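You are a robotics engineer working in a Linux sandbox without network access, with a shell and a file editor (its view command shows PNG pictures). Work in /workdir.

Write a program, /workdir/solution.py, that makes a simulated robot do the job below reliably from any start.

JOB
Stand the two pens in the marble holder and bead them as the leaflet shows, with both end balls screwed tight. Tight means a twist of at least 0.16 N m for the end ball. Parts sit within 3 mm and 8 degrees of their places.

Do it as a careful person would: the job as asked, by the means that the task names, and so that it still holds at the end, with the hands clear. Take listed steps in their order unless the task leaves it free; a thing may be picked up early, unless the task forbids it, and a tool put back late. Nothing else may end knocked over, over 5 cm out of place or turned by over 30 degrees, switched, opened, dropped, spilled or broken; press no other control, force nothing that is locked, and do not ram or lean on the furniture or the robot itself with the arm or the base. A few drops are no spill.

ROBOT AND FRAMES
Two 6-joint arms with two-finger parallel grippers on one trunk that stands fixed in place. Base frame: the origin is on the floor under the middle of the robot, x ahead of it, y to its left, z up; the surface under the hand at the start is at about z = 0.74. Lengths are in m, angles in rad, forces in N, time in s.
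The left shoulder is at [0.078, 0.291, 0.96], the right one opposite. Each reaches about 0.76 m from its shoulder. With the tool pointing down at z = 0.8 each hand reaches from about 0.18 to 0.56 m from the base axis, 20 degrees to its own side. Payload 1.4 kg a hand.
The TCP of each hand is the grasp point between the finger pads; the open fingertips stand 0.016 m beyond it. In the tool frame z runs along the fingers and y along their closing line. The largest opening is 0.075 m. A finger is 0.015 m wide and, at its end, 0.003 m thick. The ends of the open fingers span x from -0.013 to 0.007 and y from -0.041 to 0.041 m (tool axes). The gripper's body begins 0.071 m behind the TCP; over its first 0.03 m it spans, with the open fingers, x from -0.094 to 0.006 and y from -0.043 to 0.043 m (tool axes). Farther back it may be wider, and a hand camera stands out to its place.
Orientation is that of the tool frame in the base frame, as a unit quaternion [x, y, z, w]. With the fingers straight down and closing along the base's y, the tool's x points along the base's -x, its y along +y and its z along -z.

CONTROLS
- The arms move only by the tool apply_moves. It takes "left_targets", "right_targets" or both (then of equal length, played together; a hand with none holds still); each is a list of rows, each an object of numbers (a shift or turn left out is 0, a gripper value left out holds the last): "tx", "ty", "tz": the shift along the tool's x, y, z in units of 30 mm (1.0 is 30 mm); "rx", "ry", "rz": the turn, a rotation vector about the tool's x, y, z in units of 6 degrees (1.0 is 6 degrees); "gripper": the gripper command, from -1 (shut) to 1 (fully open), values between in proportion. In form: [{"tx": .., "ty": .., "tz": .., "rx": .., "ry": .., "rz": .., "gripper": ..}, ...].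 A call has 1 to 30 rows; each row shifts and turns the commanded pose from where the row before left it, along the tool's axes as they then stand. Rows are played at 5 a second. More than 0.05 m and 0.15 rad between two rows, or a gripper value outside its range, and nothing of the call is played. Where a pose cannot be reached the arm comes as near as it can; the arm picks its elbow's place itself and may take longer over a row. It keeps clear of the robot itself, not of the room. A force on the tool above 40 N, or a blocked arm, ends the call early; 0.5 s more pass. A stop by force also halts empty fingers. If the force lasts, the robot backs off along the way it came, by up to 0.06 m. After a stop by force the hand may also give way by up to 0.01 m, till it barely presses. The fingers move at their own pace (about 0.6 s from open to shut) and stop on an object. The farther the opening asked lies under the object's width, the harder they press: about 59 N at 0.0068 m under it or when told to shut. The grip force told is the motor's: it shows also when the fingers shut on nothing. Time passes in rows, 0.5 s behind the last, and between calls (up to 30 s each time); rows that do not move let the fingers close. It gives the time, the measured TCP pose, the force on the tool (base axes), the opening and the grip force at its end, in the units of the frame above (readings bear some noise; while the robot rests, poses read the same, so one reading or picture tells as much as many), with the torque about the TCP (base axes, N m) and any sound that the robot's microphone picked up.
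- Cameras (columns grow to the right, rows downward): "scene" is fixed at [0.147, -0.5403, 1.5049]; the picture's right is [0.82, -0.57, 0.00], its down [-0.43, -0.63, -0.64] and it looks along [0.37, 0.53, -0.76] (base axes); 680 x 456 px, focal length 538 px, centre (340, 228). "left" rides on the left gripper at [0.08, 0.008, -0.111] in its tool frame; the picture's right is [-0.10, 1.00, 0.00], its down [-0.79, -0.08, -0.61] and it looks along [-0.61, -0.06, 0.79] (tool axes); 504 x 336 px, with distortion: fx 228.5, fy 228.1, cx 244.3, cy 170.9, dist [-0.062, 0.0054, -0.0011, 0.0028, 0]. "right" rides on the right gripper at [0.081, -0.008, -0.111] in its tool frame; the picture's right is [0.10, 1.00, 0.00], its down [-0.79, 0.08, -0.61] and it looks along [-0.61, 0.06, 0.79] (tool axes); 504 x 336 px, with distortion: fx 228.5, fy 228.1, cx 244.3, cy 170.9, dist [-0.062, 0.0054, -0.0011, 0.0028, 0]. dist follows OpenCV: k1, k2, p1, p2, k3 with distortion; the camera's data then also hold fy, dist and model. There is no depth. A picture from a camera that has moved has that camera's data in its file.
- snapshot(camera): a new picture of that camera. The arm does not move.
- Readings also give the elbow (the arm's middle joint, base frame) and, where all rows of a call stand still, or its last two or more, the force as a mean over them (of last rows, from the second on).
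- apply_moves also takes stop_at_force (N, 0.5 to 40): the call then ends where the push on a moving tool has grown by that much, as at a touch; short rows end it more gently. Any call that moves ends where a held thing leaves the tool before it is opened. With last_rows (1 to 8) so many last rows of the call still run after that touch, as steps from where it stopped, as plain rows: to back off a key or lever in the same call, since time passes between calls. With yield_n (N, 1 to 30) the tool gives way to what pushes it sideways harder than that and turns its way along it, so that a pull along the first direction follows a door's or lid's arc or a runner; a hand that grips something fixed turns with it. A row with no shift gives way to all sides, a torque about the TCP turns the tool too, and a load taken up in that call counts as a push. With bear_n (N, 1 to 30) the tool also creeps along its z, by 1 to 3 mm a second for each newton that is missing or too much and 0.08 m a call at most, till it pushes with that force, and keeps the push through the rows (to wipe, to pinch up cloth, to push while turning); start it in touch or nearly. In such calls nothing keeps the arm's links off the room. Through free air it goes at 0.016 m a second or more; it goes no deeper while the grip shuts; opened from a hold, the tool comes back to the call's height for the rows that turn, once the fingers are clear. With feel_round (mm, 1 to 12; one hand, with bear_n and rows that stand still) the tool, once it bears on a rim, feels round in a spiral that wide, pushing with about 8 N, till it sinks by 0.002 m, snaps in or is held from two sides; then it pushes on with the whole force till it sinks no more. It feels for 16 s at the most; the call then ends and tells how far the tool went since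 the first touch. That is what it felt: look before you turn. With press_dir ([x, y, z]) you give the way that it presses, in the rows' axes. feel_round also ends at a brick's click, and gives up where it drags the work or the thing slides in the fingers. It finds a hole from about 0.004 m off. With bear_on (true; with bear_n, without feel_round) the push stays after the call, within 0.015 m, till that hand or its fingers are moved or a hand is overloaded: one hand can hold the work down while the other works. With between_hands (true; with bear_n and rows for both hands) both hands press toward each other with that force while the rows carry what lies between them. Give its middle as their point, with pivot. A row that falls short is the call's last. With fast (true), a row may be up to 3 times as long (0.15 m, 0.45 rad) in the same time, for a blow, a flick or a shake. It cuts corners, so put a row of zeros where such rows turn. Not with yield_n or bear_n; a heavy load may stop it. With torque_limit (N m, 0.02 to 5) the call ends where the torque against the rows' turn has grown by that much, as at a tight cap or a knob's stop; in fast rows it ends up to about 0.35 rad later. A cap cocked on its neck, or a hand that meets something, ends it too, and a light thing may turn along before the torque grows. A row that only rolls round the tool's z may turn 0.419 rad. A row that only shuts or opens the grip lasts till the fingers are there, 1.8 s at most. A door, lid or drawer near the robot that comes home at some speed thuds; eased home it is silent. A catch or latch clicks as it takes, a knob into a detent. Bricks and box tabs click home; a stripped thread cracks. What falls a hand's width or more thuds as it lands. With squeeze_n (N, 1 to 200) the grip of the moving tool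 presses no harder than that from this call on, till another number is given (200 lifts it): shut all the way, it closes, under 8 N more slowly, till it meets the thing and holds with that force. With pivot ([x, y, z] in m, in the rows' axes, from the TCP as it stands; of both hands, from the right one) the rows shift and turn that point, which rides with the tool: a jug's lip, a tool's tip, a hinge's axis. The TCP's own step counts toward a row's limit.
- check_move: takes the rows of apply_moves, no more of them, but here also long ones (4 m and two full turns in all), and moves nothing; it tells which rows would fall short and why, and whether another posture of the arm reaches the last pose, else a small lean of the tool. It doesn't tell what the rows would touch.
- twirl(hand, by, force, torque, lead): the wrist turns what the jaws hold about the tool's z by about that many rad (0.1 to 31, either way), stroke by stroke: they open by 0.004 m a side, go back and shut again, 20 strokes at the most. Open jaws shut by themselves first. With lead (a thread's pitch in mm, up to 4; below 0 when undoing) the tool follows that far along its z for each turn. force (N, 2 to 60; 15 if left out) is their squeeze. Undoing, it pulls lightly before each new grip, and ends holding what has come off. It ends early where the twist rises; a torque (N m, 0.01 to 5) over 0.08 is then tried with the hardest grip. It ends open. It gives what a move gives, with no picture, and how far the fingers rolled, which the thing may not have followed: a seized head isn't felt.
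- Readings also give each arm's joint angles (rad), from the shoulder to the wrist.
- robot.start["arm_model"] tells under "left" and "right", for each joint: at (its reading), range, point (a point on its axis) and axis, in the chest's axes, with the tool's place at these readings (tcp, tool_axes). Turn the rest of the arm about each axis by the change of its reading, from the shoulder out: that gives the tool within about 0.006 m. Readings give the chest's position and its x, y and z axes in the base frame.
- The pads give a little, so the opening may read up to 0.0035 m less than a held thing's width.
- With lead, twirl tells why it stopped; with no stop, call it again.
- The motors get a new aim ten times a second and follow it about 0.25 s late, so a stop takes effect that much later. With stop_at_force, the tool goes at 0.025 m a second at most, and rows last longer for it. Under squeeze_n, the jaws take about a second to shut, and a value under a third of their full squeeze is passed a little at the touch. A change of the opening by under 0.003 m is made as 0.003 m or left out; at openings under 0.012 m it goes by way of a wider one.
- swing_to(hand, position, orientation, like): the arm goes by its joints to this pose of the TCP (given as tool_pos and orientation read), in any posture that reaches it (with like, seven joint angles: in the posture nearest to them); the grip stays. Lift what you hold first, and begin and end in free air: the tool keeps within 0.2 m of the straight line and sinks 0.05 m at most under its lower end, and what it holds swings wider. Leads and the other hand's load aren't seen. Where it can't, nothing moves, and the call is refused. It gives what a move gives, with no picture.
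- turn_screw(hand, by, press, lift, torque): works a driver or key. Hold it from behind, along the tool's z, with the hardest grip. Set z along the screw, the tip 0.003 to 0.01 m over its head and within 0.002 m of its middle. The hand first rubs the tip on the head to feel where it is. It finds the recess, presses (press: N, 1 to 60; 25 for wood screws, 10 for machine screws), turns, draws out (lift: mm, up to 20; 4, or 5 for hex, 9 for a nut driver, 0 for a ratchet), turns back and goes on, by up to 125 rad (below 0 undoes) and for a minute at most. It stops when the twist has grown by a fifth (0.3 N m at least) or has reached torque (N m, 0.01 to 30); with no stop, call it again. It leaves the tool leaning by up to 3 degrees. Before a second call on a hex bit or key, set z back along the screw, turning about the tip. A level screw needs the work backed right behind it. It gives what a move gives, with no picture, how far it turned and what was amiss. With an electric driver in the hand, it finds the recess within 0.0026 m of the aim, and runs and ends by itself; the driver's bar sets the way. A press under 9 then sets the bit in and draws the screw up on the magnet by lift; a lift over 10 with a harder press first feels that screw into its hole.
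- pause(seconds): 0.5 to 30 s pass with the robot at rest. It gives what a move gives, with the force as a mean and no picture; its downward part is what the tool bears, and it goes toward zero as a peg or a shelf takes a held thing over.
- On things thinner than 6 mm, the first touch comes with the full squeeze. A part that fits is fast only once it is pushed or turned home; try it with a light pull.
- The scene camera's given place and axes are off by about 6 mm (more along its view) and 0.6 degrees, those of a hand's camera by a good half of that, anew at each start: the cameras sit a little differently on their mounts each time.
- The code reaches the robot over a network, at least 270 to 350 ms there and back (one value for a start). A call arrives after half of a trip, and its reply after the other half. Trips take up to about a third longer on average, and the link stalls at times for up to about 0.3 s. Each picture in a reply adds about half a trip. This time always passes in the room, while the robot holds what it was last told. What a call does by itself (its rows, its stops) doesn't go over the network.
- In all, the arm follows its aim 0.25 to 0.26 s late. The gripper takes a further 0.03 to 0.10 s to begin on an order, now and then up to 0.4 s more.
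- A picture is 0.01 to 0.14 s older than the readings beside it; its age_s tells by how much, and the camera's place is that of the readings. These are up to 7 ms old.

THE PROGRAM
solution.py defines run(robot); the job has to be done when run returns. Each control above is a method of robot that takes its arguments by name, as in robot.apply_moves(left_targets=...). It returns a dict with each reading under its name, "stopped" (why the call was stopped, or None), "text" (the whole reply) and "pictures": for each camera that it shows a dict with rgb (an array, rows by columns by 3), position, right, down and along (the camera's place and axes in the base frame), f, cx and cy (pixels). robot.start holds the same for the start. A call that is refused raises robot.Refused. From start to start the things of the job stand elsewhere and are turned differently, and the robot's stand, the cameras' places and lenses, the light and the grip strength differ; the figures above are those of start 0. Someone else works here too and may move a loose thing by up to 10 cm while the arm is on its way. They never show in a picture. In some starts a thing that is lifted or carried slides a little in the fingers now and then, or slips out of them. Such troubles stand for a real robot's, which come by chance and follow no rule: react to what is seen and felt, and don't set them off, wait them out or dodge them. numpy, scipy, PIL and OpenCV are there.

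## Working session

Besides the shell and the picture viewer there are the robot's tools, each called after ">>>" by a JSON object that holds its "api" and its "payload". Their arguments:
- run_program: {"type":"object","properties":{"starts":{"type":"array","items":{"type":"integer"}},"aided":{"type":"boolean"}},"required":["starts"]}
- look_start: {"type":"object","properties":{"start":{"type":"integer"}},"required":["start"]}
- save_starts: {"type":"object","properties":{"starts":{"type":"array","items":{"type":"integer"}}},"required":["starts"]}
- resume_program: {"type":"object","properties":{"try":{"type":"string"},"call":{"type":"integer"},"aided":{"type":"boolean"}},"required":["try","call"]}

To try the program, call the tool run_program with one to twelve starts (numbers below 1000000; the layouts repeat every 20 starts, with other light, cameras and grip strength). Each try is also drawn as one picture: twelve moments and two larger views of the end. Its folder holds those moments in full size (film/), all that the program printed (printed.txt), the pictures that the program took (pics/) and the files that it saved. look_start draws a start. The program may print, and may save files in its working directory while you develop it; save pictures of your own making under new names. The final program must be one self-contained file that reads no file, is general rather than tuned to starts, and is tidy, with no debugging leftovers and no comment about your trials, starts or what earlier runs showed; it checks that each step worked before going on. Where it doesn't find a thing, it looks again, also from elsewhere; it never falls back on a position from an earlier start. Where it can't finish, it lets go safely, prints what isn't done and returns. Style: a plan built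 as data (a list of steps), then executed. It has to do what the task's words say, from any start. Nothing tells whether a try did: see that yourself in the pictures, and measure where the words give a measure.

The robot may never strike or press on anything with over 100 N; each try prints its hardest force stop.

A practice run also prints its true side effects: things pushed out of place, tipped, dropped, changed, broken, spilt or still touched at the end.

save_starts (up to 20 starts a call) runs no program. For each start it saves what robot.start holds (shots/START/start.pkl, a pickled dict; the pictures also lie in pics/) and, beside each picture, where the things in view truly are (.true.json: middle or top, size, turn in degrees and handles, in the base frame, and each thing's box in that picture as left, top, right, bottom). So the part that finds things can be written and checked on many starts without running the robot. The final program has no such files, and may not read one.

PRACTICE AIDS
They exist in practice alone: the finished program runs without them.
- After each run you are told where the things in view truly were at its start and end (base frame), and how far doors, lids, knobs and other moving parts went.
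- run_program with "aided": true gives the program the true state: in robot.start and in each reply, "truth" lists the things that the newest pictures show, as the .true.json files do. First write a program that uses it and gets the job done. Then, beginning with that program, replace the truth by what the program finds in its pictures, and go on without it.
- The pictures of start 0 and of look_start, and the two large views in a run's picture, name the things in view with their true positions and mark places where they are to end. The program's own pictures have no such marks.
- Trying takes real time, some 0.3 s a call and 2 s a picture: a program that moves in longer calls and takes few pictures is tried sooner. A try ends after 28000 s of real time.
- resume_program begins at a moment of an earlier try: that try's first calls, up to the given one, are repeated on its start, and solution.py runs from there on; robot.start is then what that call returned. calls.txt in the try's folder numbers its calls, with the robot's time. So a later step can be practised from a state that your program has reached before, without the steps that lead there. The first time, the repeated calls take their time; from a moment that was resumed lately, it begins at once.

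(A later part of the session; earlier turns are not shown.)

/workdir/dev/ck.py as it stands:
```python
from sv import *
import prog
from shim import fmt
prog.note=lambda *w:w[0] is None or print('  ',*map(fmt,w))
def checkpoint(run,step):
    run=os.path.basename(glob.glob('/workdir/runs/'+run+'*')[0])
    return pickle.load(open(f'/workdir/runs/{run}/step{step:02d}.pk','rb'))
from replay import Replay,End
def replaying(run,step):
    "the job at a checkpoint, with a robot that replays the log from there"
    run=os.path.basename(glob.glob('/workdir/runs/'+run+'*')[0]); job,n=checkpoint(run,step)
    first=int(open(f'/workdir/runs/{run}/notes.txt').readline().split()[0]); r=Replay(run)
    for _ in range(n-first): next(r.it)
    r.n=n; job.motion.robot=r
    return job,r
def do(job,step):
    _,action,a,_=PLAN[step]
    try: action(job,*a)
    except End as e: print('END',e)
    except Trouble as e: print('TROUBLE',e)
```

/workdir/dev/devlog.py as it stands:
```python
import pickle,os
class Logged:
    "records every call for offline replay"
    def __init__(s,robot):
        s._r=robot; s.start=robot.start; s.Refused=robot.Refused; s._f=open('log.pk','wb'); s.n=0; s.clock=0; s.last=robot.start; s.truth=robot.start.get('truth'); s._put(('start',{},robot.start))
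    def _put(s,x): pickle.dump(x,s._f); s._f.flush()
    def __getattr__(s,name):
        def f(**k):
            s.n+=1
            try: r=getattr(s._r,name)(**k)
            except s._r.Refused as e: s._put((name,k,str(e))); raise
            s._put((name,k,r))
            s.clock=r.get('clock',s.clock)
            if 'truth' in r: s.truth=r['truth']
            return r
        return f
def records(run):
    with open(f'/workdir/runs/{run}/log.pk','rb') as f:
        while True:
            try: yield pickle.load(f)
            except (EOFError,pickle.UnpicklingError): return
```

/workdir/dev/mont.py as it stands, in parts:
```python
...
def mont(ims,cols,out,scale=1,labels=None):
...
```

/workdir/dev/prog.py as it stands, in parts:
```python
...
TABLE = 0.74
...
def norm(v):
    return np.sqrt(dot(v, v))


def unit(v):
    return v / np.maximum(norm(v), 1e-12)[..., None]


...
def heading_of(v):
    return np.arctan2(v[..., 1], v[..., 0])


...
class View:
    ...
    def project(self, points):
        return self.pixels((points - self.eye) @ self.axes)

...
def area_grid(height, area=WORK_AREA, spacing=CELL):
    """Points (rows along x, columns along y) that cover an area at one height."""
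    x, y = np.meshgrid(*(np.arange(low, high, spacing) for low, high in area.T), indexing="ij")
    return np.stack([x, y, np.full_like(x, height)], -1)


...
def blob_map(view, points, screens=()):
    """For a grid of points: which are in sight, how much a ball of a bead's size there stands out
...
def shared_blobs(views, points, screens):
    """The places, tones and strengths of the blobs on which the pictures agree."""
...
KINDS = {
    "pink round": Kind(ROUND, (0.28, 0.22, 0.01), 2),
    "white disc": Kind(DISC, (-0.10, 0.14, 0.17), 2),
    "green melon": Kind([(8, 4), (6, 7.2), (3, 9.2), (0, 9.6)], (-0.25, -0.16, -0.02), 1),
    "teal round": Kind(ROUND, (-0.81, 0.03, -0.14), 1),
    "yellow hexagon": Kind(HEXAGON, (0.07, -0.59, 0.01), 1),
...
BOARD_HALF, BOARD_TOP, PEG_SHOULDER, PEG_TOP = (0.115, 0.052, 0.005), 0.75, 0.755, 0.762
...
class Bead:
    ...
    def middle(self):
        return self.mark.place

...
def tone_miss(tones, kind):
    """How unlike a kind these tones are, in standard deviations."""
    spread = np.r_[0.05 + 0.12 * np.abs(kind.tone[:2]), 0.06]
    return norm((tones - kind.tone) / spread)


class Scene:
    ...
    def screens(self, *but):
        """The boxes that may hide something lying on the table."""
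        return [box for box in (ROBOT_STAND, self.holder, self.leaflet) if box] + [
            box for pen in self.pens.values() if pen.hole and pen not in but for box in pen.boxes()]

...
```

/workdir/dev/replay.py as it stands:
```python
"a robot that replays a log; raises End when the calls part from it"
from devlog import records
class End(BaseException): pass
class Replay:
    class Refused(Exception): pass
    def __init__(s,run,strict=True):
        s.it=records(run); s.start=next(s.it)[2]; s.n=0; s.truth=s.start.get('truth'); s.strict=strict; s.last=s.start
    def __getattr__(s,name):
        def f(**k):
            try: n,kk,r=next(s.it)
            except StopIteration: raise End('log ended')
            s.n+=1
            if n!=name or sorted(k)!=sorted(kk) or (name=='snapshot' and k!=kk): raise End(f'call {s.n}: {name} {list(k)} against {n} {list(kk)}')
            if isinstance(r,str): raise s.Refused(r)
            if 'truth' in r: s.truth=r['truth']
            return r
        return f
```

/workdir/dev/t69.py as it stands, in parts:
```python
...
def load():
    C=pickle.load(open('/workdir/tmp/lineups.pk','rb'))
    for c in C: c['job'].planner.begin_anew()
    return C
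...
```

```bash
cd /workdir; cat src/p8_job.py; d=$(ls -d runs/063_start505*); ls $d | head -50; head -c 5000 $d/notes.txt
```

```text
# ----------------------------------------------------------------------------------------------
# The job
# ----------------------------------------------------------------------------------------------

ATTEMPTS = 8
AWKWARD = 2.0  # from this cost of a grasp on, it may pay to move the thing first
LEFT, RIGHT = 1, -1


class Job(Hands):
    """The steps of the plan. Each can be begun anew after trouble, and goes on from where it had got to."""

    def __init__(self, robot):
        super().__init__(robot)
        self.holder_home = None

    def find_hidden(self):
        """Search, behind the holder first, for the beads that the survey did not show."""
        for name, kind in KINDS.items():
            while name not in SPARES and sum(bead.name == name for bead in self.scene.beads) < kind.wanted:
                self.last_seen = self.scene.holder.middle + [0.06, 0, 0]
                self.search_bead(name)

    def bring_holder_in_reach(self):
        """Leave the holder alone unless the job cannot be done with it there. Shift it on if it falls short."""
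        bearable = HOPELESS
        for limits in HOLDER_SHIFTS:
            pose = self.scene.holder_pose()
            now, home = self.planner.hardship(pose), pose if self.holder_home is None else self.holder_home
            note("hardship", now)
            if now < bearable:
                return
            self.put_back()
            shift = self.planner.holder_shift(home, *limits)
            note("shift", shift and (shift.pose - pose, shift.cost))
            if shift and shift.cost < 0.7 * now:
                self.holder_home, bearable = home, shift.cost + 1.5
                self.shift_holder(shift)
                self.check_holder()

    def clear_the_way(self):
        """Move the parts that the hands could no longer get at once the pens stand."""
        needed = self.scene.needed_beads()
        bearable = [max(self.planner.picking_cost(bead) + 0.3, 0.7) for bead in needed]
        with self.scene.holder_at(self.scene.holder_pose(), finished=True):
            barred = [bead for bead, cost in zip(needed, bearable) if self.planner.picking_cost(bead) > cost]
            threading = [self.planner.threading_pitches(self.scene.pens["gold"], bead.name) for bead in barred]
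        for barred_bead, costs in zip(barred, threading):
            bead = self.locate_bead(barred_bead.name, barred_bead.middle)
            transfer = self.planner.transfer(bead, costs)
            note("barred", bead.name, bool(transfer))
            if transfer:
                self.move_bead(bead, transfer)

    def hole_on(self, side):
        """The hole that is on the robot's left or right, or the one that is still free."""
        taken = [pen.hole for pen in self.scene.pens.values() if pen.hole]
        return -taken[0] if taken else side * (1 if self.scene.holder.axes[1, 0] > 0 else -1)

    def fetch_pen(self, name, hole):
        """Pick up a pen so that it can be stood in a hole, laying it down elsewhere first if need be."""
        for _ in range(3):
            pen = self.locate_pen(name)
            grasp = self.planner.pen_grasp(pen, hole)
            transfer = None if grasp and grasp.cost < AWKWARD else self.planner.pen_transfer(pen, hole)
            note("fetch", grasp and grasp.cost, transfer and (transfer.cost, transfer.place))
            if not grasp and not transfer:
                raise NoRoom(f"the {name} pen is out of reach")
            if cheapest([grasp, transfer]) is grasp:
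                return self.pick_pen(pen, grasp)
            self.pick_pen(pen, transfer.pick)
            self.put_down(transfer.put.axes, transfer.place)
        raise Trouble(f"the {name} pen will not lie where it can be taken")

    def stand(self, name, side):
        camera = self.arms[0]
        if name not in self.scene.pens or not self.scene.pens[name].hole:
            if not self.held:
                self.fetch_pen(name, self.hole_on(side))
            camera = self.insert_pen(self.hole_on(side))
        if not self.confirm(self.scene.pens[name], camera):
            del self.scene.pens[name]
            raise Trouble(f"the {name} pen does not stand in the holder")

    def move_bead(self, bead, transfer):
        self.pick_bead(bead, transfer.pick)
        self.put_down(transfer.put.axes, transfer.place)

    def fetch_bead(self, name, pen):
        """Pick up a bead so that it can be threaded, setting it down elsewhere first if need be."""
        threading = self.planner.threading_pitches(pen, name)
        for _ in range(4):
            bead = self.locate_bead(name, self.scene.holder.middle)
            grasp = self.planner.bead_grasp(bead, bead.middle, threading) if bead.axis[2] > 0.99 else None
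            transfer = None if grasp and grasp.cost < AWKWARD else self.planner.transfer(bead, threading)
            note("fetch", grasp and grasp.cost, transfer and transfer.cost)
            if not grasp and not transfer:
                raise NoRoom(f"the {name} is out of reach")
            if cheapest([grasp, transfer]) is grasp:
                return self.pick_bead(bead, grasp)
            self.move_bead(bead, transfer)
        raise Trouble(f"the {name} will not stand upright")

    def thread(self, pen_name, name, place):
        """Put a bead or end ball on a pen, on top of as many others as its place says."""
        pen, camera = self.scene.pens[pen_name], self.arms[0]
        if len(pen.beads) == place:
            if not self.held:
                self.fetch_bead(name, pen)
            camera = self.slip_on(pen)
        if not self.confirm(pen, camera):
            pen.beads.pop()
            raise Trouble(f"the {name} is not on the {pen_name} pen")

    def tighten(self, pen_name):
        pen = self.scene.pens[pen_name]
        self.check_holder()
        plan = self.planner.screwing(pen)
        if not plan:
            raise NoRoom(f"the hands cannot both get at the {pen_name} pen")
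        self.screw_down(pen, plan)

    def inspect(self):
        self.check_holder()
        for pen in self.scene.pens.values():
            if not self.confirm(pen, self.arms[0]):
                raise Trouble(f"the {pen.name} pen does not look as it should")

    def free_hands(self):
        """Draw both hands out of close quarters, the upper one first, and see if they still hold a part."""
        self.motion.call("pause", seconds=0.5)
        if self.held and not self.still_held():
            self.release()
        for arm in sorted(self.arms, key=lambda arm: -arm.pose()[0][2]):
            self.withdraw(arm)

    def put_back(self):
        if self.held:
            self.put_down(*self.origin)

    def recover(self):
        """Get ready for another attempt. A part stays in the hand only if the holder was the trouble."""
        self.free_hands()
        self.park_both()
        if self.scene.table:
            if not self.check_holder():
                self.put_back()
            self.bring_holder_in_reach()

    def attempt(self, step):
        """Carry out a step, with further attempts after trouble. Tells whether it is done.

        Pictures that show too little for a fit count as trouble, too.
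        """
        self.planner.begin_anew()
        for number in range(ATTEMPTS):
            self.tidy_up()
            note("STEP", step.action.__name__, *step.arguments)
            try:
                if number:
                    self.recover()
                step.action(self, *step.arguments)
                return True
            except (Trouble, ValueError, IndexError) as trouble:
                note(None if isinstance(trouble, Trouble) else "ERROR", __import__("traceback").format_exc())
                print(f"Trouble: {trouble}.")
                self.planner.learn_from(trouble)
        return False

    def stand_clear(self):
        """Put back whatever is held and take both hands away, as far as that can safely be done."""
        for action in (self.free_hands, self.put_back, self.park_both):
            try:
                action()
            except Trouble as trouble:
                print(f"Trouble: {trouble}.")


class Step(NamedTuple):
    """A line of the plan. If a vital one cannot be done, the job ends there."""
    text: str
    action: Callable
    arguments: tuple = ()
    vital: bool = True


BEADS = {"gold": ("pink round", "white disc", "green melon", "white disc", "pink round"),
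         "purple": ("teal round", "yellow hexagon", "brown barrel", "orange hexagon")}
PLAN = [
    Step("find the parts", Job.survey),
    Step("find the holder", Job.check_holder),
    Step("find the parts that lie hidden", Job.find_hidden, vital=False),
    Step("have the holder within reach", Job.bring_holder_in_reach),
    Step("move parts that the pens would bar", Job.clear_the_way, vital=False),
    Step("stand the gold pen in the holder", Job.stand, ("gold", LEFT)),
    Step("stand the purple pen in the holder", Job.stand, ("purple", RIGHT)),
    *(Step(f"thread bead {place + 1} of the {pen} pen ({bead})", Job.thread, (pen, bead, place))
      for pen, beads in BEADS.items() for place, bead in enumerate(beads)),
    Step("set an end ball on the gold pen", Job.thread, ("gold", "end ball", len(BEADS["gold"]))),
    Step("screw the gold pen's end ball tight", Job.tighten, ("gold",), vital=False),
    Step("set an end ball on the purple pen", Job.thread, ("purple", "end ball", len(BEADS["purple"]))),
    Step("screw the purple pen's end ball tight", Job.tighten, ("purple",)),
    Step("see that both pens look as in the leaflet", Job.inspect),
]


def run(robot):
    job, undone = Job(robot), list(PLAN)
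    try:
        for step in PLAN:
            if job.attempt(step):
                undone.remove(step)
            elif step.vital:
                break
            else:
                job.stand_clear()
    finally:
        job.stand_clear()
        if undone:
            print("Not done: " + "; ".join(step.text for step in undone) + ".")
        else:
            print("Both pens stand beaded in the holder, with their end balls tight.")
calls.txt
case0425.pk
case0427.pk
case0449.pk
case0451.pk
case0461.pk
case0463.pk
case0466.pk
case0473.pk
case0483.pk
case0485.pk
case0493.pk
case0495.pk
case0499.pk
case0501.pk
case0511.pk
case0513.pk
case0516.pk
case0527.pk
case0529.pk
case0536.pk
case0545.pk
case0547.pk
case0550.pk
case0559.pk
case0572.pk
case0574.pk
case0603.pk
case0628.pk
case0630.pk
case0643.pk
case0644.pk
case0648.pk
case0649.pk
case0651.pk
case0652.pk
case0655.pk
case0656.pk
case0659.pk
case0664.pk
case0674.pk
case0676.pk
case0685.pk
case0686.pk
case0689.pk
case0690.pk
case0692.pk
case0693.pk
case0695.pk
case0696.pk
0 0 CHECKPOINT 0 cpu 0
0 0 STEP survey
44 75 holder [0.493 -0.267 -0.642] 0.372 0.209 0.217 0.203
44 75 gold 0.758 0.44 [0.303 0.36] [0.337 0.544] 0.821 [0.368 0.091 0.758]
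44 75 gold 0.745 0.203 [0.138 0.143] [0.155 0.143] 0.355 [0.415 -0.015 0.745]
44 75 purple 0.758 0.686 [0.406 0.401] [0.407 0.597] 0.926 [0.421 0.091 0.758]
44 75 purple 0.745 0.17 [0.434 0.331] [0.434 0.448] 0.295 [0.427 0.131 0.745]
44 75 beads [('pink round', [0.1, 2.5, 9.1]), ('pink round', [0.1, 2.5, 9.1]), ('white disc', [0.5, 4.3, 19.3]), ('white disc', [0.5, 4.3, 19.3]), ('green melon', [0.7, 27.4, 28.0]), ('teal round', [1.2, 5.5, 38.7]), ('yellow hexagon', [0.4, 18.8, 19.2]), ('brown barrel', [1.3, 8.4, 9.3]), ('orange hexagon', [0.7, 6.6, 8.7]), ('end ball', [0.5, 1.8, 4.6]), ('end ball', [0.5, 1.8, 4.6]), ('red hexagon', [0.3, 29.1, 40.7]), ('blue round', [0.4, 17.0, 25.4]), ('black disc', [0.1, 22.1, 24.8])]
44 75 holder [0.495 -0.267 -0.641] 0.38 0.211 0.175 0.208 0.38
44 75 beads [('pink round', [0.0, 1.2, 26.4]), ('pink round', [0.0, 1.2, 26.4]), ('white disc', [0.4, 18.2, 27.1]), ('white disc', [0.4, 18.2, 27.1]), ('green melon', [0.3, 31.6, 38.1]), ('teal round', [0.7, 4.3, 35.8]), ('yellow hexagon', [0.3, 18.9, 19.0]), ('brown barrel', [0.7, 7.2, 9.4]), ('orange hexagon', [1.6, 6.7, 9.8]), ('end ball', [0.5, 1.0, 3.6]), ('end ball', [0.5, 1.0, 3.6]), ('red hexagon', [0.2, 41.4, 41.5]), ('blue round', [0.4, 16.5, 28.6]), ('black disc', [0.4, 31.8, 59.3])]
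44 75 survey 0.375 13 [12, 7, 11, 10, 7, 17, 6, 9, 3, 9, 12, 11, 5]
44 75 CHECKPOINT 1 cpu 32
44 75 STEP check_holder
47 109 track [-1.3 0 -1.8] 0.408
47 109 CHECKPOINT 2 cpu 32
47 109 STEP find_hidden
54 130 beads [('white disc', [13.7, 47.1])]
67 162 beads [('white disc', [17.8])]
73 173 beads [('white disc', [13.7, 49.3, 53.7])]
84 203 beads [('white disc', [12.5, 47.4])]
95 228 beads [('white disc', [45.7, 95.8])]
101 239 beads [('white disc', [21.2, 31.0, 39.3])]
109 260 beads [('white disc', [1.7, 46.9, 70.2])]
115 269 double white disc of white disc
115 269 examined white disc [0.361 -0.093 0.759] [0 0 1] 0.121 3
121 278 beads [('white disc', [21.6])]
127 291 beads [('white disc', [29.4, 34.7, 37.5])]
135 311 beads [('white disc', [1.3, 20.8, 46.3])]
139 318 double white disc of white disc
139 318 examined white disc [0.36 -0.092 0.759] [0 0 1] 0.105 2
145 328 beads [('white disc', [25.0, 27.3, 55.6])]
151 340 beads [('white disc', [36.9, 55.7, 95.2])]
159 360 beads [('white disc', [2.0, 84.4, 99.1])]
165 371 double white disc of white disc
165 371 examined white disc [0.361 -0.092 0.759] [0 0 1] 0.148 3
171 380 beads [('white disc', [19.7])]
177 392 beads [('white disc', [19.8, 27.2, 29.3])]
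185 413 beads [('white disc', [1.3, 21.7, 31.8])]
189 420 double white disc of white disc
189 420 examined white disc [0.36 -0.091 0.759] [0 0 1] 0.0653 2
195 430 beads [('white disc', [47.5])]
201 440 beads [('white disc', [46.5, 53.4, 72.0])]
207 452 beads [('white disc', [1.7, 8.9, 16.8])]
213 461 double white disc of white disc
213 461 examined white disc [0.36 -0.091 0.759] [0 0 1] 0.144 3
219 471 beads [('white disc', [19.8, 88.0])]
225 483 beads [('white disc', [18.4, 29.7, 47.1])]
233 504 beads [('white disc', [2.2, 9.2, 22.7])]
239 513 double white disc of white disc
239 513 examined white disc [0.36 -0.091 0.759] [0 0 1] 0.0894 3
245 522 beads [('white disc', [20.8])]
251 534 beads [('white disc', [18.6, 27.7, 28.8])]
259 555 beads [('white disc', [1.8, 20.5, 47.5])]
263 562 double white disc of white disc
263 562 examined white disc [0.36 -0.091 0.759] [0 0 1] 0.0997 2
269 572 beads [('white disc', [55.4])]
275 582 beads [('white disc', [54.0, 76.4])]
281 594 beads [('white disc', [2.8, 7.9, 8.4])]
287 603 double white disc of white disc
287 603 examined white disc [0.359 -0.091 0.759] [0 0 1] 0.109 3
293 613 beads [('white disc', [19.5])]
299 625 beads [('white disc', [20.1, 26.8, 27.9])]
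307 646 beads [('white disc', [1.8, 9.4, 21.3])]
313 655 double white disc of white disc
313 655 examined white disc [0.359 -0.091 0.759] [0 0 1] 0.114 3
319 665 beads [('white disc', [24.6])]
325 677 beads [('white disc', [18.7, 28.5, 29.5])]
333 698 beads [('white disc', [1.6, 24.0, 32.3])]
339 707 double white disc of white disc
339 707 examined white disc [0.359 -0.091 0.759] [0 0 1] 0.121 3
345 717 beads [('white disc', [25.3])]
351 730 beads [('white disc', [17.5, 26.1, 29.8])]
359 750 beads [('white disc', [1.4, 7.4, 24.0])]
363 758 double white disc of white disc
363 758 examined white disc [0.358 -0.09 0.759] [0 0 1] 0.1 2
369 768 beads [('white disc', [27.1, 28.3, 28.8])]
375 780 beads [('white disc', [55.7])]
383 801 beads [('white disc', [1.8, 70.8, 85.6])]
391 819 double white disc of white disc
391 819 examined white disc [0.358 -0.09 0.759] [0 0 1] 0.145 4
398 842 beads [('white disc', [40.2, 51.6])]
405 859 beads [('white disc', [50.2, 61.3])]
413 884 beads [('white disc', [6.0, 7.0, 21.2])]
421 901 examined white disc [0.351 -0.078 0.759] [0.604 -0.72 0.342] -0
```

```bash
cd /workdir; d=$(ls -d runs/063_start505*); tail -c +5000 $d/notes.txt | head -30 | cut -c1-200; ls $d | grep -v case | head -40; cat dev/sv.py | head -60; cd dev; cat > t120.py <<'E'
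from ck import *
job,n=checkpoint('063_start505',2)
s=job.scene
print(n)
for b in s.beads: print(b.name,b.middle.round(3),len(b.mark.sightings))
for b in s.boards: print('board',b.middle.round(3),np.degrees(heading_of(b.axes[:,0])))
for b in s.kit: print('kit',b.middle.round(3),np.round(b.half,3))
print('leaf',s.leaflet.middle,np.degrees(heading_of(s.leaflet.axes[:,0])))
print('table',s.table.middle,s.table.half,np.degrees(heading_of(s.table.axes[:,0])))
E
python3 t120.py
```

```text
0.041 4
421 901 CHECKPOINT 3 cpu 85
421 901 STEP bring_holder_in_reach
421 901 hardship 20.9
421 901 shift (array([-0.02593696,  0.01507561,  0.20943951]), np.float64(2.0395529602830256))
425 914 track [-2.7 1.1 -2] 0.385
427 917 track [-4.3 2.9 -4.9] 0.36
440 940 track [5.4 -1.6 -14.3] 0.458
440 940 hardship 2.1
440 940 CHECKPOINT 4 cpu 92
440 940 STEP clear_the_way
440 940 CHECKPOINT 5 cpu 96
440 940 STEP stand gold 1
445 958 gold 0.758 0.318 [0.442 0.513] [0.442 0.852] 0.951 [0.367 0.09 0.758]
445 958 fetch 6.12e-17 None
449 964 pen fit 0.53
451 967 pen fit 0.529
457 975 picked gold left [-0.8 -0 5.2] 2.1
457 975 watched 0.499 0 -80.5 1
461 987 held pen [-0.004 -0.007 1] 0.346
461 987 watched 0.16 0 -80.5 1
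463 992 track [0.6 -1.8 3.4] 0.467
463 992 pen right -1.99 0.539
464 998 across (array([-0.99, -0.12,  0.  ]), np.float64(1.6)) [-0.139 0.99 0]
466 1000 track [-5.8 -2.9 -13.5] 0.285
466 1000 pen right -0.115 0.607
466 1000 line up [-1.9 -0.4 -1]
470 1007 stopped stopped in row 1 (left hand): the force on the tool changed by as much as was asked (hand on the other arm); the commanded pose now lies on the row's line, as far along as the tool go
470 1007 inserted 0.789 [1.3 0 -0.3]
473 1011 confirm right [1] False
calls.txt
film
film.png
log.pk
notes.txt
pics
printed.txt
solution.py
step00.pk
step01.pk
step02.pk
step03.pk
step04.pk
step05.pk
step06.pk
step07.pk
step08.pk
step09.pk
step10.pk
import sys; sys.path[:0]=['/workdir/dev']
import build; build.module()
from prog import *
from devlog import records
from mont import mont
import glob,os,pickle,time
np.set_printoptions(precision=2,suppress=True,linewidth=170)
RUNS=sorted((os.path.basename(d) for d in glob.glob('/workdir/runs/029*')+glob.glob('/workdir/runs/030*')))
NAMES=['holder','gold','pink','white','melon','white','pink','purple','teal','yellow','barrel','orange','ball','ball']
def load(run):
    V=[]; T={}
    for n,k,r in records(run):
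        if n=='start': A={c:Arm(c,r) for c in('left','right')}
        if n=='apply_moves':
            for a in A.values(): a.read(r)
        if n=='snapshot': a=A[k['camera']]; p=r['pictures'][a.name]; a.note_mount(p); V.append(View(a,A['left' if a.name=='right' else 'right'],p)); V[-1].pic=p
        for t in r.get('truth',[]): T[(t['name'],*np.round(t['centre'],2))]=t
    for v in V: v.place()
    return list(A.values()),V,list(T.values())
def boot(run,frompic=False):
    A,V,T=load(run); C=Calibration(A); C.views=V
    if frompic:
        for v in V:
            p=v.pic; L=np.stack([p[k] for k in('right','down','along')],-1); m,Lm=v.arm.mount_read; ax=Rotation.from_matrix(L@Lm.T).as_matrix(); v.q=v.arm.solve(p['position']-ax@m,ax)[0]
    for a in A:
        vs=[v for v in V if v.arm is a]; a.error[LENS_SHIFT]=a.expected_error[LENS_SHIFT]=fit_mount(vs); [v.place() for v in vs]; a.table_tone=table_tone(vs)
    e=C.bootstrap(V)
    return A,V,T,C,e
def beads(T): return [t for t in T if t['name'].endswith(('bead','ball')) and t['centre'][1]>-.42]
def align(P,X):
    "planar rigid map of estimates P onto truth X"
    R=np.eye(2); t=np.zeros(2)
    for th in(.04,.02,.008,.005):
        Q=P[:,:2]@R.T+t; D=norm(Q[:,None]-X[:,:2]); j=D.argmin(0); ok=D.min(0)<th
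        if ok.sum()<3: break
        a=P[j[ok],:2]; b=X[ok,:2]; H=(a-a.mean(0)).T@(b-b.mean(0)); an=np.arctan2(H[0,1]-H[1,0],H[0,0]+H[1,1]); R=turn([0,0,an])[:2,:2]; t=b.mean(0)-R@a.mean(0)
    R3=turn([0,0,np.arctan2(R[1,0],R[0,0])]); return R3,np.r_[t,0]
def label(run,T):
    "kind names for truth things, by the order in the start's truth list"
    import json
    lay=int(run.split('start')[1])%20; best=[]
    for n,k,r in records(run):
        tr=r.get('truth',[])
        if len(tr)>=14 and [t['name'].split()[0] for t in tr[:14]]=='marble beadable round disc melon disc round beadable round hexagon barrel hexagon end end'.split(): best=tr[:14]; break
    for t in T:
        t['kind']=t['name']
        if t['name']=='spare bead': t['kind']='black' if t['size'][2]<.012 else 'red' if t['size'][0]>.019 else 'blue'
        for nm,b in zip(NAMES,best):
            if norm(np.array(t['centre'])-b['centre'])<.004: t['kind']=nm
    return bool(best)
def cboot(run):
    "boot, cached"
    f=f'/workdir/tmp/boot_{run}.pk'
    if not os.path.exists(f):
        A,V,T,C,e=boot(run); P=np.array([m.place for m in C.marks]); X=np.array([b['centre'] for b in beads(T)]); R,t=align(P,X)
        pickle.dump(([(a.error,a.expected_error,a.table_tone) for a in A],R,t),open(f,'wb'))
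    E,R,t=pickle.load(open(f,'rb')); A,V,T=load(run); label(run,T); C=Calibration(A); C.views=V
    for a,e in zip(A,E): a.error,a.expected_error,a.table_tone=e
    for v in V: v.place()
    for x in T: x['p']=R.T@(np.array(x['centre'])-t); x['y']=np.radians(x['yaw'])-np.arctan2(R[1,0],R[0,0])
47
pink round [0.46 0.25 0.76] 12
pink round [ 0.61 -0.14  0.75] 8
white disc [ 0.36 -0.09  0.76] 11
green melon [ 0.28 -0.12  0.75] 10
teal round [0.59 0.16 0.75] 7
yellow hexagon [ 0.44 -0.04  0.75] 18
brown barrel [0.56 0.3  0.76] 6
orange hexagon [ 0.27 -0.14  0.75] 9
end ball [0.66 0.27 0.75] 3
end ball [ 0.29 -0.08  0.75] 9
red hexagon [ 0.54 -0.09  0.76] 13
blue round [0.45 0.21 0.76] 11
black disc [0.62 0.28 0.76] 5
board [ 0.45 -0.12  0.74] -0.6875493541569878
board [0.53 0.25 0.74] 5.789151531391858
kit [ 0.41 -0.46  0.74] [0.07 0.11 0.07]
kit [ 0.61 -0.46  0.74] [0.03 0.09 0.07]
kit [0.39 0.12 0.74] [0.04 0.04 0.01]
leaf [ 0.71 -0.11  0.87] 2.3113082379052465
table [ 0.52 -0.1   0.74] [0.46 0.28 0.1 ] 89.99999999999999
```

```bash
cd /workdir/dev; cat > t121.py <<'E'
from ck import *
job,n=checkpoint('063_start505',2)
s=job.scene
V=job.calibration.views
print(len(V),[hasattr(v,'rgb') for v in V][:3])
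for n,k,r in records('063_start505'):
    if n=='start':
        for t in r['truth']: print(t['name'],np.round(t['centre'],3))
        break
E
python3 t121.py; cat pics.py; ls /workdir/runs/063_start505/pics | head -30
```

```text
21 [False, False, False]
marble pen holder [ 0.5  -0.27  0.77]
beadable pen [0.38 0.09 0.76]
round bead [ 0.62 -0.14  0.75]
disc bead [0.51 0.27 0.76]
melon bead [ 0.28 -0.12  0.75]
disc bead [ 0.37 -0.09  0.76]
round bead [0.47 0.25 0.76]
beadable pen [0.43 0.09 0.76]
round bead [0.6  0.15 0.75]
hexagon bead [ 0.44 -0.04  0.75]
barrel bead [0.56 0.3  0.76]
hexagon bead [ 0.27 -0.14  0.75]
end ball [0.67 0.26 0.75]
end ball [ 0.3  -0.08  0.75]
bead board [ 0.46 -0.12  0.75]
spare bead [ 0.55 -0.09  0.76]
"pics.py out cols scale run:call[,call..] ...: montage of logged snapshots, turned upright"
import sys,cv2; from mont import mont; from devlog import records
import numpy as np,glob,os
ims=[];lab=[]
for a in sys.argv[4:]:
    run,calls=a.split(':'); run=os.path.basename(glob.glob('/workdir/runs/'+run+'*')[0]); calls=[int(c) for c in calls.split(',')]
    first=int(open(f'/workdir/runs/{run}/notes.txt').readline().split()[0])
    for i,(n,k,r) in enumerate(records(run)):
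        if i+first in calls and n=='snapshot': ims.append(np.ascontiguousarray(r['pictures'][k['camera']]['rgb'][::-1,::-1,::-1])); lab.append(f"{run} {i+first} {k['camera']}")
mont(ims,int(sys.argv[2]),'/workdir/tmp/'+sys.argv[1],float(sys.argv[3]),lab)
000_left.json
000_left.png
000_right.json
000_right.png
000_scene.json
000_scene.png
005_left.json
005_left.png
007_left.json
007_left.png
010_left.json
010_left.png
012_left.json
012_left.png
015_left.json
015_left.png
017_left.json
017_left.png
020_left.json
020_left.png
022_left.json
022_left.png
025_left.json
025_left.png
027_left.json
027_left.png
031_right.json
031_right.png
034_right.json
034_right.png
```

```bash
cd /workdir/dev; python3 pics.py a.png 3 1.2 063_start505:5,7,10,12,15,17,20,22,25
```

```text
(no output)
```

View /workdir/tmp/a.png

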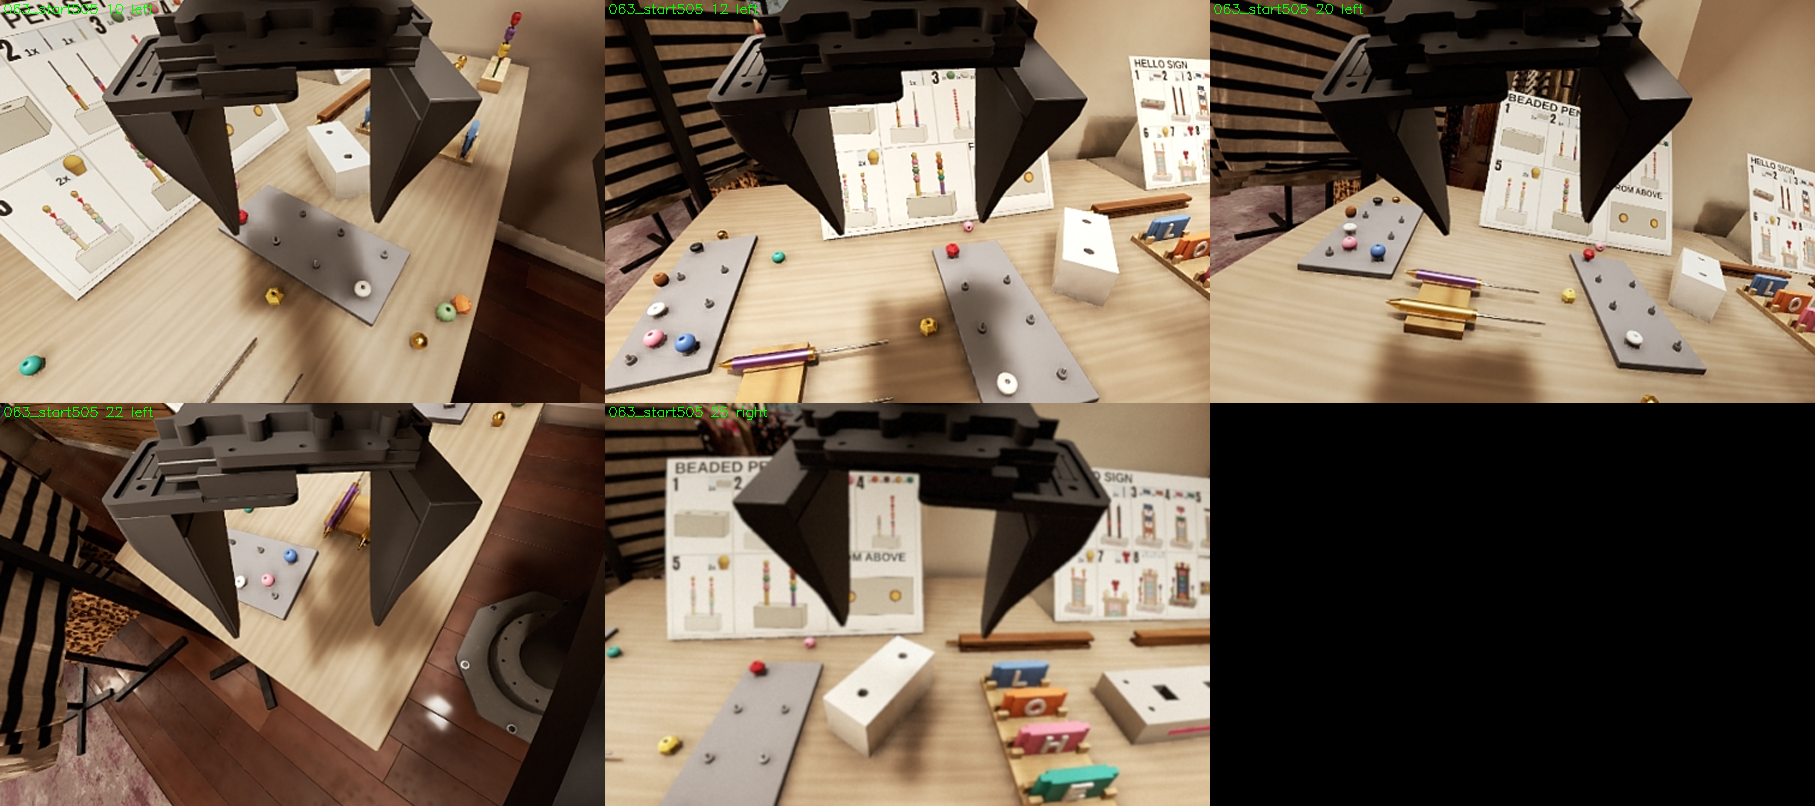

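```bash
cd /workdir/dev; cat replay.py | head -50; cat > t122.py <<'E'
from ck import *
import sys
run=sys.argv[1]
job,r=replaying(run,0)
prog.note=lambda *w:None
do(job,0)
pickle.dump(([(v.rgb) for v in job.calibration.views]),open('/workdir/tmp/x.pk','wb'))
job.motion.robot=None
pickle.dump(job,open(f'/workdir/tmp/sv_{run}.pk','wb'))
s=job.scene; V=job.calibration.views
for h in (TABLE+.0085,BOARD_TOP+.01):
    P,T,S=shared_blobs(V,area_grid(h),s.screens())
    for p,t,k in zip(P,T,S):
        m=tone_miss(t,KINDS['white disc'])**2
        if m<40: print(h,p.round(3),t,round(float(k),3),round(m,1), round(3*max(np.log(.33*norm(np.array(KINDS['white disc'].tone))/k),0)**2,1))
E
python3 t122.py 063_start505
```

```text
"a robot that replays a log; raises End when the calls part from it"
from devlog import records
class End(BaseException): pass
class Replay:
    class Refused(Exception): pass
    def __init__(s,run,strict=True):
        s.it=records(run); s.start=next(s.it)[2]; s.n=0; s.truth=s.start.get('truth'); s.strict=strict; s.last=s.start
    def __getattr__(s,name):
        def f(**k):
            try: n,kk,r=next(s.it)
            except StopIteration: raise End('log ended')
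            s.n+=1
            if n!=name or sorted(k)!=sorted(kk) or (name=='snapshot' and k!=kk): raise End(f'call {s.n}: {name} {list(k)} against {n} {list(kk)}')
            if isinstance(r,str): raise s.Refused(r)
            if 'truth' in r: s.truth=r['truth']
            return r
        return f
0.7484999999999999 [ 0.17 -0.22  0.75] [ 0.07 -0.01  0.26] 0.025 14.2 4.0
0.7484999999999999 [ 0.19 -0.31  0.75] [-0.06  0.13  0.29] 0.069 4.6 0.1
0.7484999999999999 [ 0.28 -0.12  0.75] [-0.22 -0.18 -0.01] 0.196 36.4 0
0.7484999999999999 [ 0.33 -0.45  0.75] [-0.06  0.13 -0.05] 0.061 13.3 0.2
0.7484999999999999 [ 0.34 -0.52  0.75] [-0.25  0.31 -0.01] 0.033 21.9 2.3
0.7484999999999999 [ 0.34 -0.49  0.75] [-0.27  0.36 -0.08] 0.073 36.4 0.0
0.7484999999999999 [ 0.34 -0.44  0.75] [-0.28  0.36 -0.04] 0.056 31.7 0.4
0.7484999999999999 [ 0.36 -0.42  0.75] [ 0.04 -0.16  0.06] 0.036 28.8 1.9
0.7484999999999999 [ 0.36 -0.52  0.75] [-0.26  0.33 -0.07] 0.031 30.4 2.8
0.7484999999999999 [ 0.36 -0.46  0.75] [-0.12  0.09  0.07] 0.033 3.2 2.3
0.7484999999999999 [ 0.38 -0.45  0.75] [-0.03  0.03 -0.01] 0.061 13.3 0.2
0.7484999999999999 [ 0.4  -0.41  0.75] [ 0.01 -0.11  0.12] 0.037 17.6 1.8
0.7484999999999999 [ 0.45 -0.41  0.75] [ 0.02 -0.12  0.13] 0.041 18.8 1.3
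0.7484999999999999 [0.45 0.2  0.75] [-0.25  0.37 -0.1 ] 0.043 38.1 1.1
0.7484999999999999 [ 0.49 -0.41  0.75] [ 0.03 -0.13  0.15] 0.055 21.0 0.4
0.7484999999999999 [ 0.52 -0.45  0.75] [-0.03  0.13  0.07] 0.067 4.3 0.1
0.7484999999999999 [ 0.53 -0.47  0.75] [-0.21  0.37 -0.08] 0.035 31.9 2.0
0.7484999999999999 [ 0.53 -0.43  0.75] [-0.2   0.35 -0.08] 0.031 29.9 2.6
0.7484999999999999 [ 0.55 -0.5   0.75] [-0.23  0.3  -0.04] 0.041 22.5 1.3
0.7484999999999999 [ 0.56 -0.44  0.75] [-0.22  0.27  0.04] 0.028 12.4 3.3
0.7484999999999999 [ 0.61 -0.14  0.75] [0.2  0.19 0.03] 0.107 30.1 0
0.76 [ 0.19 -0.31  0.76] [-0.06  0.13  0.32] 0.065 6.5 0.1
0.76 [ 0.21 -0.26  0.76] [-0.06  0.14  0.23] 0.032 1.4 2.5
0.76 [ 0.27 -0.12  0.76] [-0.17 -0.16  0.02] 0.083 28.0 0
0.76 [ 0.32 -0.45  0.76] [-0.09  0.18 -0.06] 0.089 15.4 0
0.76 [ 0.33 -0.51  0.76] [-0.25  0.31 -0.02] 0.037 21.3 1.8
0.76 [ 0.34 -0.4   0.76] [ 0.03 -0.13  0.11] 0.038 21.6 1.6
0.76 [ 0.35 -0.41  0.76] [ 0.04 -0.16  0.08] 0.044 27.7 1.1
0.76 [ 0.35 -0.51  0.76] [-0.22  0.29 -0.04] 0.032 21.4 2.5
0.76 [ 0.36 -0.09  0.76] [-0.1   0.15  0.15] 0.066 0.2 0.1
0.76 [ 0.37 -0.44  0.76] [0.01 0.   0.02] 0.079 13.5 0.0
0.76 [ 0.39 -0.4   0.76] [ 0.01 -0.11  0.12] 0.048 18.0 0.8
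0.76 [ 0.44 -0.4   0.76] [ 0.02 -0.11  0.12] 0.044 19.0 1.1
0.76 [ 0.48 -0.4   0.76] [ 0.02 -0.12  0.13] 0.057 19.6 0.3
0.76 [ 0.51 -0.44  0.76] [-0.02  0.11  0.1 ] 0.067 3.5 0.1
0.76 [ 0.52 -0.46  0.76] [-0.19  0.35 -0.08] 0.043 30.3 1.1
0.76 [ 0.52 -0.43  0.76] [-0.21  0.37 -0.08] 0.04 31.6 1.5
0.76 [ 0.54 -0.49  0.76] [-0.22  0.29 -0.03] 0.048 20.4 0.8
0.76 [ 0.54 -0.43  0.76] [-0.23  0.28  0.02] 0.032 15.1 2.5
0.76 [ 0.6  -0.14  0.76] [0.12 0.19 0.04] 0.063 17.7 0.2
```

```bash
cd /workdir/dev; cat > t123.py <<'E'
from ck import *
import sys
run=sys.argv[1]
job=pickle.load(open(f'/workdir/tmp/sv_{run}.pk','rb'))
s=job.scene; V=job.calibration.views
p=np.array([.503,.274,.759])
pts=area_grid(.76,np.array([[.485,.255],[.525,.295]]))
ims=[];lab=[]
for i,v in enumerate(V):
    seen,st,tone=blob_map(v,pts,s.screens())
    if seen.any():
        k=np.unravel_index(st.argmax(),st.shape)
        print(i,v.arm.name,'el',np.degrees(np.arcsin(unit(v.eye-p)[2])).round(),'d',norm(v.eye-p).round(2),seen.mean().round(2),pts[k].round(3).tolist(),st.max().round(3),tone[k])
        c=v.project(p).round().astype(int); 
        im=cv2.getRectSubPix(v.rgb,(60,60),(float(c[0]),float(c[1])))[::-1,::-1,::-1]
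        ims.append(np.ascontiguousarray(im)); lab.append(str(i))
mont(ims,6,'/workdir/tmp/a.png',4,lab)
E
python3 t123.py 063_start505
```

```text
0 left el 47.0 d 0.36 1.0 [0.507, 0.289, 0.76] 0.059 [-0.01  0.1  -0.05]
1 left el 51.0 d 0.34 1.0 [0.503, 0.271, 0.76] 0.065 [-0.12  0.18  0.08]
4 left el 35.0 d 0.45 1.0 [0.505, 0.277, 0.76] 0.063 [-0.11  0.17  0.07]
5 left el 27.0 d 0.59 0.04 [0.485, 0.285, 0.76] 0.011 [-0.05  0.08 -0.  ]
6 left el 34.0 d 0.52 0.11 [0.491, 0.255, 0.76] 0.006 [-0.07  0.15 -0.02]
7 left el 42.0 d 0.4 0.24 [0.493, 0.263, 0.76] 0.042 [-0.05  0.12 -0.1 ]
8 left el 25.0 d 0.45 0.67 [0.485, 0.265, 0.76] 0.067 [ 0.01  0.13 -0.12]
9 left el 46.0 d 0.4 0.11 [0.497, 0.259, 0.76] 0.003 [-0.07  0.15 -0.03]
13 right el 36.0 d 0.45 0.88 [0.505, 0.279, 0.76] 0.053 [-0.1   0.15  0.06]
14 right el 35.0 d 0.45 1.0 [0.505, 0.275, 0.76] 0.06 [-0.11  0.16  0.07]
15 right el 31.0 d 0.5 0.36 [0.485, 0.265, 0.76] 0.032 [-0.05  0.13 -0.09]
```

View /workdir/tmp/a.png

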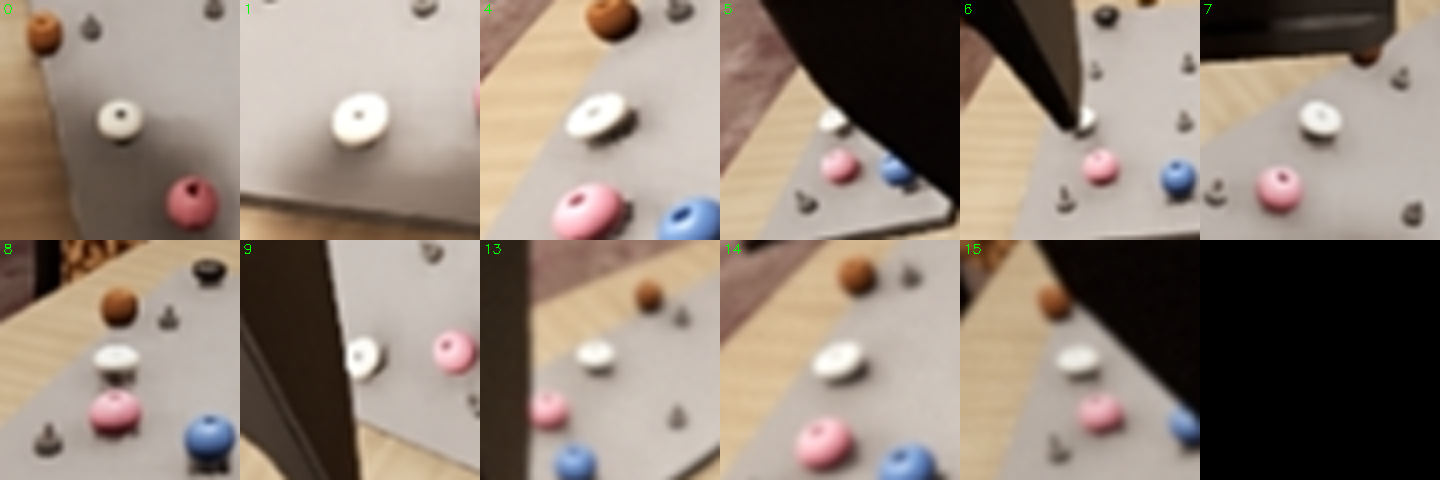

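```bash
cd /workdir/dev; cat > t124.py <<'E'
from ck import *
import sys
run=sys.argv[1]
job=pickle.load(open(f'/workdir/tmp/sv_{run}.pk','rb'))
s=job.scene; V=job.calibration.views
np.set_printoptions(precision=3,linewidth=220)
pts=area_grid(.76,np.array([[.489,.260],[.521,.292]]))
count,total=0,0
for view in V:
    seen,strength,tone=blob_map(view,pts,s.screens())
    w=seen*np.minimum(1,.33/norm(view.eye-pts))**2
    count,total=count+w,total+w*strength
    if seen[7,7]: print(V.index(view),strength[7,7],w[7,7],tone[7,7])
print((1000*total/(count+.5)).round().astype(int))
E
python3 t124.py 063_start505; d=$(ls -d /workdir/runs/063_start505*); grep -n "STEP thread gold white disc 3" $d/notes.txt | head -3; awk '/STEP thread gold white disc 3/{c++} c==1' $d/notes.txt | head -40 | cut -c1-160
```

```text
0 0.04260075 0.827651793015261 [-0.077  0.12   0.159]
1 0.043272115 0.9637870450620661 [-0.115  0.168  0.09 ]
4 -0.030125 0.5399418160956206 [-0.096  0.156  0.031]
8 -0.060821943 0.5307940855135649 [-0.085  0.145  0.033]
13 -0.03194398 0.5280270180257042 [-0.094  0.152  0.023]
14 0.049875125 0.5479331931156487 [-0.104  0.161  0.066]
[[  2   3   2  -4 -15 -26 -25 -23 -16 -16 -13  -9  -7  -4   0  -1]
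 [  7   5   0 -11 -23 -38 -41 -42 -34 -29 -28 -17  -7  -7  -3  -3]
 [  8   8   0 -13 -30 -45 -55 -56 -46 -36 -28 -20 -11  -5   0  -1]
 [ 10  10  -3 -25 -48 -63 -69 -65 -55 -45 -33 -29 -17  -5   1   3]
 [  5   0 -16 -38 -59 -70 -73 -70 -60 -53 -45 -44 -31 -10   3   8]
 [ -4 -16 -32 -46 -57 -62 -61 -59 -48 -47 -45 -43 -35 -17   3   7]
 [ -8 -24 -39 -42 -51 -45 -34 -27 -26 -28 -33 -36 -32 -19  -1   6]
 [-13 -25 -36 -43 -44 -30  -9   9   9  -7 -22 -28 -26 -20  -7   1]
 [-10 -19 -26 -31 -33 -20   1  22  16   1 -12 -21 -17 -17  -7  -2]
 [ -5 -17 -20 -23 -21 -16  -3  11   7   2 -12 -20 -15 -12  -4   6]
 [ -3  -9 -16 -17 -20 -21  -9  -7  -4  -4 -15 -22 -11  -5   2  11]
 [ -1  -4  -9 -12 -14 -17 -12 -14 -14 -14 -21 -16  -4  -3   5  15]
 [ -1  -2  -4  -8  -9 -12 -14 -17 -13 -12 -13  -9  -4  -1   3  15]
 [ -1  -2  -3  -6  -7 -12 -15 -11  -7 -11  -7  -5  -4  -2   2  12]
 [  0  -1  -2  -3  -3  -5  -6  -6  -5  -5  -4  -3  -2   0   3   7]
 [  0   0   0   0   1   1  -1  -2  -1  -2  -1  -1  -2   1   1   2]
 [  0   0   0   0   1   1   1   1   1   0   0  -1  -2   1   3   2]]
299:769 1529 STEP thread gold white disc 3
308:839 1700 STEP thread gold white disc 3
316:891 1836 STEP thread gold white disc 3
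769 1529 STEP thread gold white disc 3
776 1544 beads [('white disc', [3.6, 154.3])]
790 1577 beads [('white disc', [18.2])]
797 1596 beads [('white disc', [10.8, 47.9, 49.4])]
808 1623 beads [('white disc', [15.4, 22.1, 47.5])]
822 1659 beads [('white disc', [22.3, 47.0, 66.2])]
829 1678 beads [('white disc', [45.3, 46.5, 53.3])]
835 1691 beads [('white disc', [10.9, 19.9, 21.4])]
839 1700 PRINT Trouble: the white disc cannot be made out.
```

```bash
cd /workdir/runs; for d in 04[0-9]_* 05[0-9]_* 06[0-9]_*; do [ -f $d/notes.txt ] && grep -m1 " survey [0-9]" $d/notes.txt | awk -v d=$d '{print d, $4, $5}'; done | awk '{c[$3]++; if($3<14) print} END{for(k in c) print k, c[k]}'; nproc; free -g | head -2; df -h /workdir | tail -1
```

```text
046_start136 0.297 13
049_start176 0.304 13
051_start216 0.253 13
055_start236 0.264 13
060_start436 0.296 13
060_start496 0.286 13
060_start516 0.266 13
060_start536 0.243 13
063_start505 0.375 13
063_start510 0.29 13
063_start556 0.261 13
063_start576 0.231 13
13 12
14 61
2
               total        used        free      shared  buff/cache   available
Mem:               3           0           3           0           0           3
/dev/vda        252G   25G   57G  30% /
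```

```bash
cd /workdir/runs; for d in 04[0-9]_* 05[0-9]_* 06[0-9]_*; do [ -f $d/notes.txt ] && awk -v d=$d '/STEP find_hidden/{f=1;next} /CHECKPOINT/{f=0} f&&/beads \[/{n++; name=$5" "$6} f&&/double/{dd++} END{if(n) print d,n,dd+0,name}' $d/notes.txt; done; echo; grep -l "cannot be made out\|nowhere to be seen" */printed.txt | tail -20
```

```text
049_start176 1 0 ball', [1.3,
051_start216 1 0 ball', [0.2,
055_start236 1 0 ball', [0.6,
060_start436 2 0 ball', [2.2,
060_start496 1 0 ball', [1.0,
060_start516 1 0 ball', [0.3,
060_start536 1 0 ball', [1.0,
063_start505 43 12 disc', [6.0,
063_start510 4 0 round', [14.3,
063_start556 1 0 ball', [0.3,
063_start576 1 0 ball', [0.5,

045_start101/printed.txt
046_start122/printed.txt
047_start145/printed.txt
047_start156/printed.txt
049_start165/printed.txt
063_start505/printed.txt
```

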